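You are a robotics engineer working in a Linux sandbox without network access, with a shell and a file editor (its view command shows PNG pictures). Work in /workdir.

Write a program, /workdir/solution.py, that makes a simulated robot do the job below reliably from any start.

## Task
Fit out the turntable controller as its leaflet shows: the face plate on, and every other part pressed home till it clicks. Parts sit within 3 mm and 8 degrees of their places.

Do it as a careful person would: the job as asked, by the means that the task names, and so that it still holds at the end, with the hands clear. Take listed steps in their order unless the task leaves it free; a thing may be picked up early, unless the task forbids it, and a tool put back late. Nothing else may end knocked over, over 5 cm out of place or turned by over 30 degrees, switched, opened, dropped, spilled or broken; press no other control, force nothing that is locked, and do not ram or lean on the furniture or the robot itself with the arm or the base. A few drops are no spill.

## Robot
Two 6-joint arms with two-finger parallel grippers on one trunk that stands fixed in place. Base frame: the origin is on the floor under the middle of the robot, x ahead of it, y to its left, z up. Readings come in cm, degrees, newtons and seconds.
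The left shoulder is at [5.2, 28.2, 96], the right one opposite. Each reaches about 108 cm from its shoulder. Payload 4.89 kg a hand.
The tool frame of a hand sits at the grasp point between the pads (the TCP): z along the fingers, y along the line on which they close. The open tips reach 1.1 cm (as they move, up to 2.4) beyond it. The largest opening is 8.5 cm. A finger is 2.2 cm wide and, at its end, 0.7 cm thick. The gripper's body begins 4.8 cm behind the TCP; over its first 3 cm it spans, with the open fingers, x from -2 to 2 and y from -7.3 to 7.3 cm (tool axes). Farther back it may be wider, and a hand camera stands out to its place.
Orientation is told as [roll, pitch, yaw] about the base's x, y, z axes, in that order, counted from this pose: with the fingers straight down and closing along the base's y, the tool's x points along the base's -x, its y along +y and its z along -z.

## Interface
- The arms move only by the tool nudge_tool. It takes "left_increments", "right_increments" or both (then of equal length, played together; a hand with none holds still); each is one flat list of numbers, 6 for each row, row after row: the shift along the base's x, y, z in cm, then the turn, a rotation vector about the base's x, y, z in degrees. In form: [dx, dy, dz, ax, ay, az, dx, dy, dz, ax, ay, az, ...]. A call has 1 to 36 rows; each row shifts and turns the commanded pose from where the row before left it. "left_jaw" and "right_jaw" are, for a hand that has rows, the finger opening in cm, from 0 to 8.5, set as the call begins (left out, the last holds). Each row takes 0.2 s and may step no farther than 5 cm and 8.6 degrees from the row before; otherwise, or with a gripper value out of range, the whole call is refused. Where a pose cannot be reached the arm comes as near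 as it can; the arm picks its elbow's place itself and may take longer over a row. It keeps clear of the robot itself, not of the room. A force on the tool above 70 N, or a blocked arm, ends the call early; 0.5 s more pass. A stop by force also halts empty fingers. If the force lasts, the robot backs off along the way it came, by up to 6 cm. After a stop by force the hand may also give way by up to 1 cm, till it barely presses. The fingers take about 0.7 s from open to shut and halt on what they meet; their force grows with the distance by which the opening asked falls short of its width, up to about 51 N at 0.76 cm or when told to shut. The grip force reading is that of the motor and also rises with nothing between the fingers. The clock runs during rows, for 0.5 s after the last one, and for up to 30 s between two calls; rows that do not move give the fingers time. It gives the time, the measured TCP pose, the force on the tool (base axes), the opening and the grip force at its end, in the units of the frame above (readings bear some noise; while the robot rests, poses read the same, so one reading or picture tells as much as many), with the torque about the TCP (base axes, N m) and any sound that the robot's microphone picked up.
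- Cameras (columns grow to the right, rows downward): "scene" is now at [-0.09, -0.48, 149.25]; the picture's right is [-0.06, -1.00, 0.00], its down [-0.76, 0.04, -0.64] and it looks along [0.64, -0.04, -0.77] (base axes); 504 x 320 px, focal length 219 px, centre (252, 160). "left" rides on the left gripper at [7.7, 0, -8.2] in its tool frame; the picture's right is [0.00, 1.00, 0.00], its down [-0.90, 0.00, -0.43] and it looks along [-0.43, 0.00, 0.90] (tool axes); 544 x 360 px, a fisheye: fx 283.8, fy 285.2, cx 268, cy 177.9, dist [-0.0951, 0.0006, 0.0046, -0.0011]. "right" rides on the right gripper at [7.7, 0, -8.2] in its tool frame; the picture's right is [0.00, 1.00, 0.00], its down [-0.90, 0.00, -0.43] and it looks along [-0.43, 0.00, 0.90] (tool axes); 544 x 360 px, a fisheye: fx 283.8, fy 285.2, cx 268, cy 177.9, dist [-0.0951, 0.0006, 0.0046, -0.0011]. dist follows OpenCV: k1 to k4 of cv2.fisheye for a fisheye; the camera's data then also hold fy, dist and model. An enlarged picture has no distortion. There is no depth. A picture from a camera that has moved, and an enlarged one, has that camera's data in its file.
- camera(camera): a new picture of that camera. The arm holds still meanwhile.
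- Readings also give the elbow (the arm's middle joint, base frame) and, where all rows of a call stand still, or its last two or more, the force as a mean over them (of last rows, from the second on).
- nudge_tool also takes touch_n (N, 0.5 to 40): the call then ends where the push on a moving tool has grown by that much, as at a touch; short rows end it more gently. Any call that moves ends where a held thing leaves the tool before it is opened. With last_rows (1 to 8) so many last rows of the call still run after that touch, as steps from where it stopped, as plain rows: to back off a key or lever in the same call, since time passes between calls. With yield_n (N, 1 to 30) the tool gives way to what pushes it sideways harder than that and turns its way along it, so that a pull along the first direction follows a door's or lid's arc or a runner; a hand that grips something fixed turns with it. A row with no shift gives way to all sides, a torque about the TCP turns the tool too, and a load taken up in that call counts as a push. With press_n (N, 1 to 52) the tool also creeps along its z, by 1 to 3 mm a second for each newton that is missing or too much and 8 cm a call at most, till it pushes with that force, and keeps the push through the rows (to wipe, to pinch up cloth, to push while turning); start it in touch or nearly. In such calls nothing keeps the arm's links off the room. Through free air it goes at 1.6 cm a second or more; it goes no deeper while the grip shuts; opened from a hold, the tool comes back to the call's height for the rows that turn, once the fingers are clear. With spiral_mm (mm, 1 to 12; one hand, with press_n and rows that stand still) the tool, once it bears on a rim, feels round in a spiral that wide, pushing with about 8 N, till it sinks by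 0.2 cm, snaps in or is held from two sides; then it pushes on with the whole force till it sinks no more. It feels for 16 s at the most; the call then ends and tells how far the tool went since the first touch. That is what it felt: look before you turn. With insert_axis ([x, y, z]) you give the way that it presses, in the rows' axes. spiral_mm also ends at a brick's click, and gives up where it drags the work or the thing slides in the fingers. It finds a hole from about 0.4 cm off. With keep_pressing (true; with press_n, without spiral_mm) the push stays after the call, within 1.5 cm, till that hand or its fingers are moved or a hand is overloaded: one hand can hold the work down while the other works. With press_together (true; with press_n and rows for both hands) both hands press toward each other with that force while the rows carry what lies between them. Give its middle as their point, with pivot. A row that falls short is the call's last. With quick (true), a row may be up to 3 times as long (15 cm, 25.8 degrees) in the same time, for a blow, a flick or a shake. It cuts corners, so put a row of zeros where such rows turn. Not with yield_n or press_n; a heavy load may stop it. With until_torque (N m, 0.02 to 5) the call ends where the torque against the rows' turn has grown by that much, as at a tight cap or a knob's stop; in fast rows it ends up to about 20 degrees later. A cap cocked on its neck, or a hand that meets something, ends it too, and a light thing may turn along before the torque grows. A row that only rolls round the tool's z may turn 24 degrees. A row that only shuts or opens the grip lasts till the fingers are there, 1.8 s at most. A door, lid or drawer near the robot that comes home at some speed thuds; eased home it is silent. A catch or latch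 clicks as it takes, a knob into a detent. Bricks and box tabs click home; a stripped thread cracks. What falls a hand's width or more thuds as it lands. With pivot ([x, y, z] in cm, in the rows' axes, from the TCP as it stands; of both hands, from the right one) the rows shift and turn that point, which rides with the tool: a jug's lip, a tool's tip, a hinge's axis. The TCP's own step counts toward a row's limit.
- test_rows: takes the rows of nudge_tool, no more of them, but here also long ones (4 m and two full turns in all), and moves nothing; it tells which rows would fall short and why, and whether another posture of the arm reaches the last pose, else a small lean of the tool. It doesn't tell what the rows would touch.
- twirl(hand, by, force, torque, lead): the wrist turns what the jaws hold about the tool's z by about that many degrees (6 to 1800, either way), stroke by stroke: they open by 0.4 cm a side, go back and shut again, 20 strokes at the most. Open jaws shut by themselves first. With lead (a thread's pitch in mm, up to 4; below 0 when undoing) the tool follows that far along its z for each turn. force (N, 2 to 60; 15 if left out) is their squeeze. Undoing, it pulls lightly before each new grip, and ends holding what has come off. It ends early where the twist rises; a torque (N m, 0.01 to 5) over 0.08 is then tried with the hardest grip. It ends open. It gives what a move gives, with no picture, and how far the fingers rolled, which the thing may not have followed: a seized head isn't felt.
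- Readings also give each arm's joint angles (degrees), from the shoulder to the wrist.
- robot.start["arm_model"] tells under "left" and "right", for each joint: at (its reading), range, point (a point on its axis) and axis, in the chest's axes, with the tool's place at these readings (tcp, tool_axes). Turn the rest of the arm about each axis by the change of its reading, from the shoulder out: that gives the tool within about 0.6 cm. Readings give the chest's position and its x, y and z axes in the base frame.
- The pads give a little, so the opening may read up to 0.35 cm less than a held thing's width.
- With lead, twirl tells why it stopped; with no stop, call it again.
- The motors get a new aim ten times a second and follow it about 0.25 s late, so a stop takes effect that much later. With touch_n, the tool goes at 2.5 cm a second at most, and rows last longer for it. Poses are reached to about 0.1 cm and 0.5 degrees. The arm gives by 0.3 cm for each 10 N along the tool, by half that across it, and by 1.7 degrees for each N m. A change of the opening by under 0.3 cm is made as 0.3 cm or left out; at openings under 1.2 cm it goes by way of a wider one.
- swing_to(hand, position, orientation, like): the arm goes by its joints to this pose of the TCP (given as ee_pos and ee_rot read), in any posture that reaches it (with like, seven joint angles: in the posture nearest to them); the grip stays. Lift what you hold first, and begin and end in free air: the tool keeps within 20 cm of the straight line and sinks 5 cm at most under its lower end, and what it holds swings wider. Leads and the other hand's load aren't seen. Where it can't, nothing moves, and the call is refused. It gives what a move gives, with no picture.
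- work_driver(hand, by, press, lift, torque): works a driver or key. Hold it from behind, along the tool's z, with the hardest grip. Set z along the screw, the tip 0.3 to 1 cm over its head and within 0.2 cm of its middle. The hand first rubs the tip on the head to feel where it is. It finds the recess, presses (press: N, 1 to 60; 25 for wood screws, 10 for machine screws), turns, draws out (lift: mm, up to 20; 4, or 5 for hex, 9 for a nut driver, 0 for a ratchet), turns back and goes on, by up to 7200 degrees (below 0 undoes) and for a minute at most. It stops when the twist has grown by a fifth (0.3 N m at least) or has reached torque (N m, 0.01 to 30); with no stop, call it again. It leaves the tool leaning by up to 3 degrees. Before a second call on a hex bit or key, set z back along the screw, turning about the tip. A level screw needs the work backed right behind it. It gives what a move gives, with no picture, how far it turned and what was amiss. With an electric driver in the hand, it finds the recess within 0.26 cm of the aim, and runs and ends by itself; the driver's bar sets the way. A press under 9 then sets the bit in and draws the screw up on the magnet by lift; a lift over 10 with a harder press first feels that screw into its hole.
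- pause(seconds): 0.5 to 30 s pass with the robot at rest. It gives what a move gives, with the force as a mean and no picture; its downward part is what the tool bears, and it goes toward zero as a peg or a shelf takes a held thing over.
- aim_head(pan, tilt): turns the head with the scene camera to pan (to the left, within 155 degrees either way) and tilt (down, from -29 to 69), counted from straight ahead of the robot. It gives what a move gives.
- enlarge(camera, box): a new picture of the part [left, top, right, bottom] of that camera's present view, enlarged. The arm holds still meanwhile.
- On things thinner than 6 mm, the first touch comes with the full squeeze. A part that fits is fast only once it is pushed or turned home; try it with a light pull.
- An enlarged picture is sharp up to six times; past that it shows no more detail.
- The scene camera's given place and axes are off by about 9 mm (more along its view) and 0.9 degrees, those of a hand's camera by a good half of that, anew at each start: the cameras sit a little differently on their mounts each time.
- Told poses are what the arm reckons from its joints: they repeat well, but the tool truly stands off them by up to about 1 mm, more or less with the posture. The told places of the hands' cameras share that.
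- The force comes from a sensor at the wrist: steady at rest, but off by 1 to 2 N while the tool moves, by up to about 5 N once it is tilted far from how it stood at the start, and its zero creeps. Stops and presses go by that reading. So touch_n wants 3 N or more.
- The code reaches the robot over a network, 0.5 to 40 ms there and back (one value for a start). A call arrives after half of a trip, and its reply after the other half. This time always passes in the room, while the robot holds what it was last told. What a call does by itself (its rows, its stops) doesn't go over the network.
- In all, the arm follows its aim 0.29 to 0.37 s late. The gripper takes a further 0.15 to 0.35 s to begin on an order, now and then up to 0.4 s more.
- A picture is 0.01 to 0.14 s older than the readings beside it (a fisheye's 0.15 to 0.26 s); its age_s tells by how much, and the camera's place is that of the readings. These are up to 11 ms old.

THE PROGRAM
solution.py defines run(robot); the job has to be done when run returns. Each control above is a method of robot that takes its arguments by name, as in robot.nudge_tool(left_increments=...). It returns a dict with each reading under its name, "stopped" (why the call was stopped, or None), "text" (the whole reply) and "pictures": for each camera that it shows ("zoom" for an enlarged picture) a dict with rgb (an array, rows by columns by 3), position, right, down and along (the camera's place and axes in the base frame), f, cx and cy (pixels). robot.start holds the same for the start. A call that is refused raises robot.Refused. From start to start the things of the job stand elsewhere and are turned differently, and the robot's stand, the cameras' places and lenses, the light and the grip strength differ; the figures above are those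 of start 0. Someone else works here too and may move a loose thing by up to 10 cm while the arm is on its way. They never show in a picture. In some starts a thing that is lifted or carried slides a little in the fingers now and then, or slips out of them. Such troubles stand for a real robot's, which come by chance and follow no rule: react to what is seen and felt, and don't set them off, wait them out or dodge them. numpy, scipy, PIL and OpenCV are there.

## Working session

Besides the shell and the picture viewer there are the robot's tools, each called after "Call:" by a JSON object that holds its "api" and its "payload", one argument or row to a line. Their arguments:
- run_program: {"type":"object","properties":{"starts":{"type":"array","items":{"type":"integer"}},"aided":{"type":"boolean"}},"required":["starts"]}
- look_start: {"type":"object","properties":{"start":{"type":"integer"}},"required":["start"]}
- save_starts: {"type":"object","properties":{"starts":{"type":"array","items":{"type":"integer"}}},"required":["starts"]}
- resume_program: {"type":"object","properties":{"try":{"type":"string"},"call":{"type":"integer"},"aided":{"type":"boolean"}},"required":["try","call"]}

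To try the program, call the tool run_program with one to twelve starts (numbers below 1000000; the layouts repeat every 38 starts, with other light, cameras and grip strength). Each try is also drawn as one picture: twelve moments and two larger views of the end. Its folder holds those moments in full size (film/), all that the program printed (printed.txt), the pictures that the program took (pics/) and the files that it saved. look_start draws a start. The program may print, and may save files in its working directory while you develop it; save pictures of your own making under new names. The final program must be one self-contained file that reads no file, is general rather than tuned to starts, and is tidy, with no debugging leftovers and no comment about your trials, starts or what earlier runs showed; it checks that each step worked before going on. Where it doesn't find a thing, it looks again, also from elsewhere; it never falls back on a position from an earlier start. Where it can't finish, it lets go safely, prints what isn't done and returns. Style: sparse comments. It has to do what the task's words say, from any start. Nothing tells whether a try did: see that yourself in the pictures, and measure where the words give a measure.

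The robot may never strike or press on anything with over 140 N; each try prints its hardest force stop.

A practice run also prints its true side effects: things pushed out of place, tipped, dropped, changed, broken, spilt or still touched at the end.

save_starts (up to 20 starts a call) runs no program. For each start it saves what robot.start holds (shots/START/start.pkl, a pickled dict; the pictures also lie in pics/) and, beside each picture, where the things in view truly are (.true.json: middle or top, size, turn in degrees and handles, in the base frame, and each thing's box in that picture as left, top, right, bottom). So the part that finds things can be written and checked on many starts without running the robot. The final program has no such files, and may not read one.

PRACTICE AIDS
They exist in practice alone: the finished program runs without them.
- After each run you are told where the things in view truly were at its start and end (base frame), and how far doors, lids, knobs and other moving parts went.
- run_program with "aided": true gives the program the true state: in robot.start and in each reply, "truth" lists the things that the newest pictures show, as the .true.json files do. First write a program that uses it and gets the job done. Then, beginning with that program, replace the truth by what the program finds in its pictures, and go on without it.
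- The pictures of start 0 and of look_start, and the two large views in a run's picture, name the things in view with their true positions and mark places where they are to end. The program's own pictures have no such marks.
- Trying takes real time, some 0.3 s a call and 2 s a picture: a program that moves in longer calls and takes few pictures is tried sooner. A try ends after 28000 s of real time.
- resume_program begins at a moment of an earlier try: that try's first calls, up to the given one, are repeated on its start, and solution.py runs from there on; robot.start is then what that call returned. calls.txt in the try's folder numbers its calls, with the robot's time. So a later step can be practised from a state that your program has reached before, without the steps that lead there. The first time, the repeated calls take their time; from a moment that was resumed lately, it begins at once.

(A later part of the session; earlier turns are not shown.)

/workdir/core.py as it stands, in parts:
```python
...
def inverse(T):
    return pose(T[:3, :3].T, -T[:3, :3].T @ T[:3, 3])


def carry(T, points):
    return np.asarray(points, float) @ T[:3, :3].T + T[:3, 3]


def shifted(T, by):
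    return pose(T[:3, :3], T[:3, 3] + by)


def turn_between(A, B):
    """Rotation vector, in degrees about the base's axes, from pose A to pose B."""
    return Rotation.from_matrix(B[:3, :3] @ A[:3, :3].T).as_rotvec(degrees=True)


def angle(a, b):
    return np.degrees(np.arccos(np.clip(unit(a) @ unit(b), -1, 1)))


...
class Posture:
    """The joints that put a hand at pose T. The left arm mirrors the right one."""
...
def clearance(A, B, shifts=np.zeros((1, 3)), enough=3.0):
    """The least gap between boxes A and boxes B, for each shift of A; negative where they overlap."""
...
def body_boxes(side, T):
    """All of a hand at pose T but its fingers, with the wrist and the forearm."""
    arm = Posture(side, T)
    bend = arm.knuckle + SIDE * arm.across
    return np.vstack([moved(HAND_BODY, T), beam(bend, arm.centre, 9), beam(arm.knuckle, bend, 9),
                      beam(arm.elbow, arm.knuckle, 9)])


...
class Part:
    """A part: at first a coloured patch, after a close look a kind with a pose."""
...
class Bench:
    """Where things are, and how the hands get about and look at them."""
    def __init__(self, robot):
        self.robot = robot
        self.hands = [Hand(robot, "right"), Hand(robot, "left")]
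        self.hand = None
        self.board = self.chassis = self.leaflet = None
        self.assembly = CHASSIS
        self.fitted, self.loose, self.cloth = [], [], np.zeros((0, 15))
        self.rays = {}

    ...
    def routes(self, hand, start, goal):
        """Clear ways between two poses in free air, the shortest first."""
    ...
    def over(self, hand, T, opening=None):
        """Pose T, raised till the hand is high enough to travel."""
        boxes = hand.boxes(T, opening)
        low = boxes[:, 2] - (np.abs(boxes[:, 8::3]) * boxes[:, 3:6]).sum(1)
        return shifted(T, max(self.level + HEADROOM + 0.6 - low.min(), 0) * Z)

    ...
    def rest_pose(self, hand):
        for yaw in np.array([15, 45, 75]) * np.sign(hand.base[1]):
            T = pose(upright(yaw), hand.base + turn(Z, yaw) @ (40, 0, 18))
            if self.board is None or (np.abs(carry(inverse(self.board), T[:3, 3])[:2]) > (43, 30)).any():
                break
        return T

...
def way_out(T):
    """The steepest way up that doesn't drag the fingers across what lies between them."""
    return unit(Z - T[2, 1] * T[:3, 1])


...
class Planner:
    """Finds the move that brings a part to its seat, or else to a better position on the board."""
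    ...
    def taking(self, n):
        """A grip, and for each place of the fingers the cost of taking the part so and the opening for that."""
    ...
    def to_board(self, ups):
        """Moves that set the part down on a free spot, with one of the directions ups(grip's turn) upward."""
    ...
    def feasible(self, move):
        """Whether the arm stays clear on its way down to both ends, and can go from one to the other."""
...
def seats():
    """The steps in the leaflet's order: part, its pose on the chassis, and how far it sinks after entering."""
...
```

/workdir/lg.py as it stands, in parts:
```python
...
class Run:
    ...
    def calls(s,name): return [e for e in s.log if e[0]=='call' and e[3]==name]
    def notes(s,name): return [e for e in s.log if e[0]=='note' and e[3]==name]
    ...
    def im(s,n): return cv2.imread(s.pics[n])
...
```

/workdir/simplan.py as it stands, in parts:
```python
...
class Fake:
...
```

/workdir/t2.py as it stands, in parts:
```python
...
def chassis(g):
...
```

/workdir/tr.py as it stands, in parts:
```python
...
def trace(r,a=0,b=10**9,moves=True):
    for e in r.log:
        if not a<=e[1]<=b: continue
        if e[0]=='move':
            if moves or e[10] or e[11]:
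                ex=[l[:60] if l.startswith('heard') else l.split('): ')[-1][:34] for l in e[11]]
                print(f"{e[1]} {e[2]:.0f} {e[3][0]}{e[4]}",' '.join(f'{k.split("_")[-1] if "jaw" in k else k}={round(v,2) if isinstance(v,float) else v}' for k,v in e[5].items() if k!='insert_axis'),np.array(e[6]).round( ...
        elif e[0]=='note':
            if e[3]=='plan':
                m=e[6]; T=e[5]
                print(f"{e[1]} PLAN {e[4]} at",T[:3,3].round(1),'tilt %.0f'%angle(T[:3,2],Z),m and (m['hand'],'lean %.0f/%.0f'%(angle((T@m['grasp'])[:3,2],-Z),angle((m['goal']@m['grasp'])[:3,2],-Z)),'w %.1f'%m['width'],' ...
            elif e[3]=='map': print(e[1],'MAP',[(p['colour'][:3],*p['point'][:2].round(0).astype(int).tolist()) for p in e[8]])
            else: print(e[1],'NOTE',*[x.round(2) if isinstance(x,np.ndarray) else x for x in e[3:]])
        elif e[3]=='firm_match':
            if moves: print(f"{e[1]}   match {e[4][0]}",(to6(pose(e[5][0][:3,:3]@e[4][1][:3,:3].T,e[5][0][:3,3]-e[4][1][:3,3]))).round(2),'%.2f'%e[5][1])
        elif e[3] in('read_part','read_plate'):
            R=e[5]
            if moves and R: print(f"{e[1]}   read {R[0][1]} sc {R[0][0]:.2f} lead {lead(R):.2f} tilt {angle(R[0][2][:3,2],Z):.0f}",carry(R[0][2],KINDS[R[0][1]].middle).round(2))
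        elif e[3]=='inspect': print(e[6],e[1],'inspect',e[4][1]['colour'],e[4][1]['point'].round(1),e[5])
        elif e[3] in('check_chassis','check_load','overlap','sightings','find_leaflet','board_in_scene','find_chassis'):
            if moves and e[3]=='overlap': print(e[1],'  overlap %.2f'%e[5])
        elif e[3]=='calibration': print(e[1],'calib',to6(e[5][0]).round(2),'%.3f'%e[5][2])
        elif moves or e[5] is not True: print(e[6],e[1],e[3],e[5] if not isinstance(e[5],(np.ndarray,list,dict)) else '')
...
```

Call:
{"api": "resume_program", "payload": {
  "try": "012_start16",
  "call": 214,
  "aided": true
}}

```text
start 16: the program ran to its end; ended at 321 s after 9 calls; force stops 0; side effects: none; picture: runs/013_start16/film.png
truly, at the start (base frame, cm): controller chassis middle [70.3, -5.7, 78.0], turned -45.0 degrees; face plate middle [47.7, 0.5, 75.6], turned -45.0 degrees; orange relay middle [74.3, 5.7, 76.0], turned 161.0 degrees; fuse carrier middle [68.5, -24.8, 75.5], turned 113.0 degrees; fuse carrier middle [88.3, -14.2, 75.5], turned 32.0 degrees; short terminal plug middle [60.1, 11.7, 75.5], turned -108.0 degrees; long terminal plug middle [67.7, 14.0, 75.5], turned 75.0 degrees; timer module middle [77.0, -20.8, 75.6], turned 146.0 degrees; round capacitor middle [54.3, 9.0, 76.1], turned -142.0 degrees; fluted knob middle [84.5, -19.2, 75.7], turned 148.0 degrees; fluted knob middle [80.3, -25.2, 75.7], turned 0.0 degrees; red lamp lens middle [74.7, -28.2, 75.7], turned 36.0 degrees; blue work board middle [67.8, -6.2, 74.4], turned -45.0 degrees; purple cloth middle [66.5, 32.8, 75.6], its own corners [[59.0, 42.5, 74.1], [71.1, 37.0, 74.1], [66.6, 22.7, 74.1], [63.5, 23.4, 74.1]], 26% lying open
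truly, at the end (base frame, cm): controller chassis middle [70.3, -5.7, 78.0], turned -45.0 degrees; face plate middle [47.7, 0.5, 75.6], turned -45.0 degrees; orange relay middle [56.5, 20.6, 76.0], turned -180.0 degrees; fuse carrier middle [68.5, -24.8, 75.5], turned 113.0 degrees; fuse carrier middle [88.3, -14.2, 75.5], turned 32.0 degrees; short terminal plug middle [60.1, 11.7, 75.5], turned -108.0 degrees; long terminal plug middle [67.7, 14.0, 75.5], turned 75.0 degrees; timer module middle [77.0, -20.8, 75.6], turned 146.0 degrees; round capacitor middle [71.6, -0.7, 79.7], turned -146.0 degrees; fluted knob middle [84.5, -19.2, 75.7], turned 148.0 degrees; fluted knob middle [80.3, -25.2, 75.7], turned 0.0 degrees; red lamp lens middle [74.7, -28.2, 75.7], turned 36.0 degrees; blue work board middle [67.8, -6.2, 74.4], turned -45.0 degrees; controller leaflet middle [97.4, 7.7, 87.3], turned -45.0 degrees; purple cloth middle [66.5, 32.8, 75.6], its own corners [[59.0, 42.5, 74.1], [71.1, 37.0, 74.1], [66.6, 22.7, 74.1], [63.5, 23.4, 74.1]], 26% lying open
[71.82, -0.58, 82.04]
5 [0, 0, 0] {'press_n': 35, 'insert_axis': [0, 0, -1]} 312.0 [71.76, -0.63, 81.28] [-6.4, -3.9, 23.6] [-8.68, -5.79, 27.18] 2.49 None ['heard: snap']
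t: 312.0
left_ee_pos: [44.58, 52.33, 114.01]
left_ee_rot: [0.0, -0.2, 14.8]
left_wrist_force: [-0.4, -0.3, -0.5]
left_mean force: [-0.55, -0.06, -0.09]
left_ft_torque: [0.07, -0.04, -0.01]
left_opening: 8.51
left_gripper_force: 0.1
left_joint angles: [-34.6, -15.8, 0.0, 104.0, 88.3, 90.0, -19.8]
left_elbow: [-3.1, 34.8, 136.92]
right_ee_pos: [71.76, -0.63, 81.28]
right_ee_rot: [-0.2, 0.2, 29.6]
right_wrist_force: [-6.4, -3.9, 23.6]
right_mean force: [-8.68, -5.79, 27.18]
right_ft_torque: [0.0, 0.29, 0.0]
right_opening: 2.49
right_gripper_force: 60.4
right_joint angles: [22.3, 49.0, 0.0, 69.1, 117.8, 90.2, -7.3]
right_elbow: [35.41, -29.21, 123.92]
right joints allow a turn about the tool's z of: [180.0, -160.0]
chest position: [-0.05, 0.01, 95.99]
chest axes: [[1.0, 0.0, 0.0007], [0.0, 1.0, 0.0], [-0.0007, 0.0, 1.0]]
head pan, tilt: [-1.0, 50.9]
heard: snap
2 [0, 0, 0] {} 313.1 [71.76, -0.63, 81.28] [-6.6, -4.1, 23.8] [-6.65, -3.91, 23.96] 2.49 None []
2 [0, 0, 0] {'right_jaw': 3.2} 315.0 [71.77, -0.62, 81.18] [0.2, -0.8, 0.1] [-0.2, -0.89, 0.33] 3.19 None []
1 [0, 0, 0.1] {} 315.9 [71.74, -0.63, 80.23] [-0.2, -0.1, 0.3] None 3.19 None []
1 [0, 0, 0.3] {} 316.9 [71.77, -0.62, 80.52] [-0.3, -0.4, -0.2] None 3.19 None []
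1 [0, 0, 0.5] {} 317.8 [71.76, -0.63, 80.99] [-0.5, -0.4, -0.6] None 3.19 None []
1 [0, 0, 0.5] {} 318.7 [71.73, -0.61, 81.49] [0.4, -0.5, -0.7] None 3.19 None []
1 [0, 0, 0.5] {} 319.6 [71.77, -0.63, 82.02] [0.1, -0.5, -0.5] None 3.19 None []
1 [0, 0, 0.5] {} 320.6 [71.75, -0.64, 82.53] [-0.2, -0.3, -1.1] None 3.19 None []
```

```bash
cd /workdir
python3 - <<'EOF'
from simplan import *
r=Run('runs/012_start16')
for idx in (0,1):
    e=r.notes('plan')[idx]; m=r.notes('map')[0]
    b=Bench(Fake()); b.board,b.chassis,b.leaflet,b.cloth=m[4:8]
    for h in b.hands: h.T=b.rest_pose(h); h.calibrated=h.parked=True
    b.hand=b.hands[0]; b.use=lambda h:setattr(b,'hand',h)
    p=Part('orange',None,'relay'); p.put(e[5])
    P=Planner(b,p,b.chassis@next(seats())[1],[]); P.clutter=e[9]
    print(carry(inverse(b.board),p.point))
    for n,(R,w) in enumerate(P.turns):
        lean=angle(R[:,2],-Z)
        if lean<66:
            g,c,gp=P.taking(n); print(n,w,'lean',round(lean),round(angle((p.T[:3,:3]@R)[:,2],-Z)),'cost',c.min(initial=np.inf).round(), [h.side for h in b.hands if Posture(h.side,p.T@g.G).ok])
    for k,(c,mv) in zip(range(4),P.to_board(lambda R:[Z])): print(round(c),mv.hand.side,P.feasible(mv))
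for d in ('0','16','2'):
    r=Run('runs/012_start'+d)
    for e in r.calls('firm_match'):
        if e[4][0]!='assembly' and np.linalg.norm(e[4][1][:3,3])<12:
            k=KINDS[e[4][0]]; dp=carry(e[5][0],k.middle)-carry(e[4][1],k.middle); dr=turn_between(e[4][1],e[5][0])
            if np.abs(dp).max()>.15 or np.abs(dr).max()>3 or e[5][1]<.42: print(d,e[1],e[4][0],dp.round(2),dr.round(0),'%.2f'%e[5][1])
print(r.im(sorted(r.pics)[2]).shape, r.im(sorted(r.pics)[20]).shape)
EOF
```

```text
[-3.928 13.051  1.047]
12 2.8 lean 60 30 cost 16.0 ['left']
13 2.8 lean 52 38 cost inf ['left']
14 2.8 lean 45 45 cost inf ['left']
15 2.8 lean 38 53 cost inf ['left']
16 2.8 lean 30 60 cost inf ['left']
17 2.8 lean 30 60 cost inf ['left']
18 2.8 lean 38 53 cost inf ['left']
19 2.8 lean 45 45 cost inf ['left']
20 2.8 lean 52 38 cost inf ['left']
21 2.8 lean 60 30 cost inf ['left']
71 left False
71 left False
[-26.97   11.063   1.1  ]
12 2.8 lean 60 30 cost 13.0 ['left']
13 2.8 lean 52 38 cost 15.0 ['left']
14 2.8 lean 45 45 cost 20.0 ['left']
15 2.8 lean 38 53 cost 74.0 ['left']
16 2.8 lean 30 60 cost 115.0 ['left']
17 2.8 lean 30 60 cost inf ['left']
18 2.8 lean 38 53 cost 57.0 ['left']
19 2.8 lean 45 45 cost 52.0 ['left']
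20 2.8 lean 52 38 cost 24.0 ['left']
21 2.8 lean 60 30 cost 13.0 ['left']
34 left False
34 left False
36 left False
36 left False
0 57 relay [-0.17  0.01  0.04] [ 0. -1. -0.] 0.72
0 193 fuse carrier [0.04 0.04 0.3 ] [0. 0. 0.] 0.79
0 249 fuse carrier [-0.25  0.05  0.05] [ 1. -3.  0.] 0.82
16 261 fuse carrier [-0.08 -0.03  0.25] [-0. -2. -0.] 0.81
16 322 fuse carrier [-0.16 -0.04  0.06] [-0. -3. -0.] 0.70
16 550 timer [-0.17  0.06  0.  ] [ 0. -1.  0.] 0.70
2 56 relay [-0.14  0.05  0.23] [ 1. -1.  0.] 0.79
2 157 capacitor [ 0.17 -0.13  0.08] [-0.  0. -0.] 0.69
2 254 fuse carrier [-0.09  0.04  0.3 ] [ 0. -1.  0.] 0.82
2 386 short plug [-0.1   0.07 -0.17] [ 0. -3.  0.] 0.71
2 443 long plug [-0.07  0.06 -0.15] [ 0. -4.  0.] 0.65
(544, 544, 3) (544, 544, 3)
```

```bash
cd /workdir && python3 - <<'EOF'
from simplan import *
r=Run('runs/012_start16')
for idx in (0,1):
    e=r.notes('plan')[idx]; m=r.notes('map')[0]
    b=Bench(Fake()); b.board,b.chassis,b.leaflet,b.cloth=m[4:8]
    for h in b.hands: h.T=b.rest_pose(h); h.calibrated=h.parked=True
    b.hand=b.hands[0]; b.use=lambda h:setattr(b,'hand',h)
    p=Part('orange',None,'relay'); p.put(e[5])
    P=Planner(b,p,b.chassis@next(seats())[1],[]); P.clutter=e[9]
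    for k,(c,mv) in zip(range(4),P.to_board(lambda R:[Z])):
        hand=mv.hand; take,put=p.T@mv.grasp,mv.goal@mv.grasp
        rise = np.array([1.2, 3, 5.5])[:, None]
        print(round(c),[ (clearance(body_boxes(hand.side, T), P.room, np.vstack([0 * Z, rise * way])).round(1)) for T,way in ((take,way_out(take)),(put,Z))])
        above=[b.over(hand,T,OPEN) for T in (take,shifted(put,4*Z))]
        print('  ',[Posture('left',T).wrist.round() for T in above],[round(Posture('left',T).stretch) for T in above],next(b.routes(hand,*above),None) is not None,next(b.routes(hand,hand.T,above[0]),None) is not None)
        B=body_boxes('left',take); print('  ',[round(float(clearance(B[i:i+1],P.room)[0]),1) for i in range(len(B))],[round(float(clearance(B,P.room[i:i+1])[0]),1) for i in range(9)])
EOF
```

```text
71 [array([-0.7, -0.3,  0.2,  1.3]), array([0.5, 1.7, 3. , 3. ])]
   [array([ -7., -30.,  76.]), array([12., 59., 76.])] [66, 41] True True
   [2.0, 1.6, 0.5, 3.0, 3.0, 0.5, -0.7, 3.0, 3.0] [3.0, 3.0, 3.0, 3.0, 3.0, 3.0, -0.7, 1.2, 3.0]
71 [array([-0.7, -0.3,  0.2,  1.3]), array([0.5, 1.7, 2.1, 2.3])]
   [array([ -7., -30.,  76.]), array([41., 48., 40.])] [66, 35] True True
   [2.0, 1.6, 0.5, 3.0, 3.0, 0.5, -0.7, 3.0, 3.0] [3.0, 3.0, 3.0, 3.0, 3.0, 3.0, -0.7, 1.2, 3.0]
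34 [array([-8.7, -7.5, -5.7, -3.2]), array([2.7, 3. , 3. , 3. ])]
   [array([ -4., -30., -98.]), array([  13.,   59., -105.])] [41, 41] True False
   [3.0, 3.0, 3.0, 3.0, 3.0, 3.0, 1.8, -7.3, -8.7] [3.0, 3.0, 3.0, -8.7, 3.0, 3.0, 3.0, 3.0, 3.0]
34 [array([-8.7, -7.5, -5.7, -3.2]), array([2.7, 3. , 3. , 3. ])]
   [array([ -4., -30., -98.]), array([-20.,  58., -67.])] [41, 50] True False
   [3.0, 3.0, 3.0, 3.0, 3.0, 3.0, 1.8, -7.3, -8.7] [3.0, 3.0, 3.0, -8.7, 3.0, 3.0, 3.0, 3.0, 3.0]
36 [array([-9.9, -8.7, -6.9, -4.4]), array([1.6, 2.8, 3. , 3. ])]
   [array([ -8., -37.,  77.]), array([12., 51., 75.])] [41, 41] True False
   [3.0, 3.0, 3.0, 3.0, 3.0, 3.0, 0.1, -8.7, -9.9] [3.0, 3.0, 3.0, -9.9, 3.0, 3.0, 3.0, 3.0, 3.0]
36 [array([-9.9, -8.7, -6.9, -4.4]), array([1.6, 2.2, 2.4, 3. ])]
   [array([ -8., -37.,  77.]), array([35., 42., 44.])] [41, 35] True False
   [3.0, 3.0, 3.0, 3.0, 3.0, 3.0, 0.1, -8.7, -9.9] [3.0, 3.0, 3.0, -9.9, 3.0, 3.0, 3.0, 3.0, 3.0]
```

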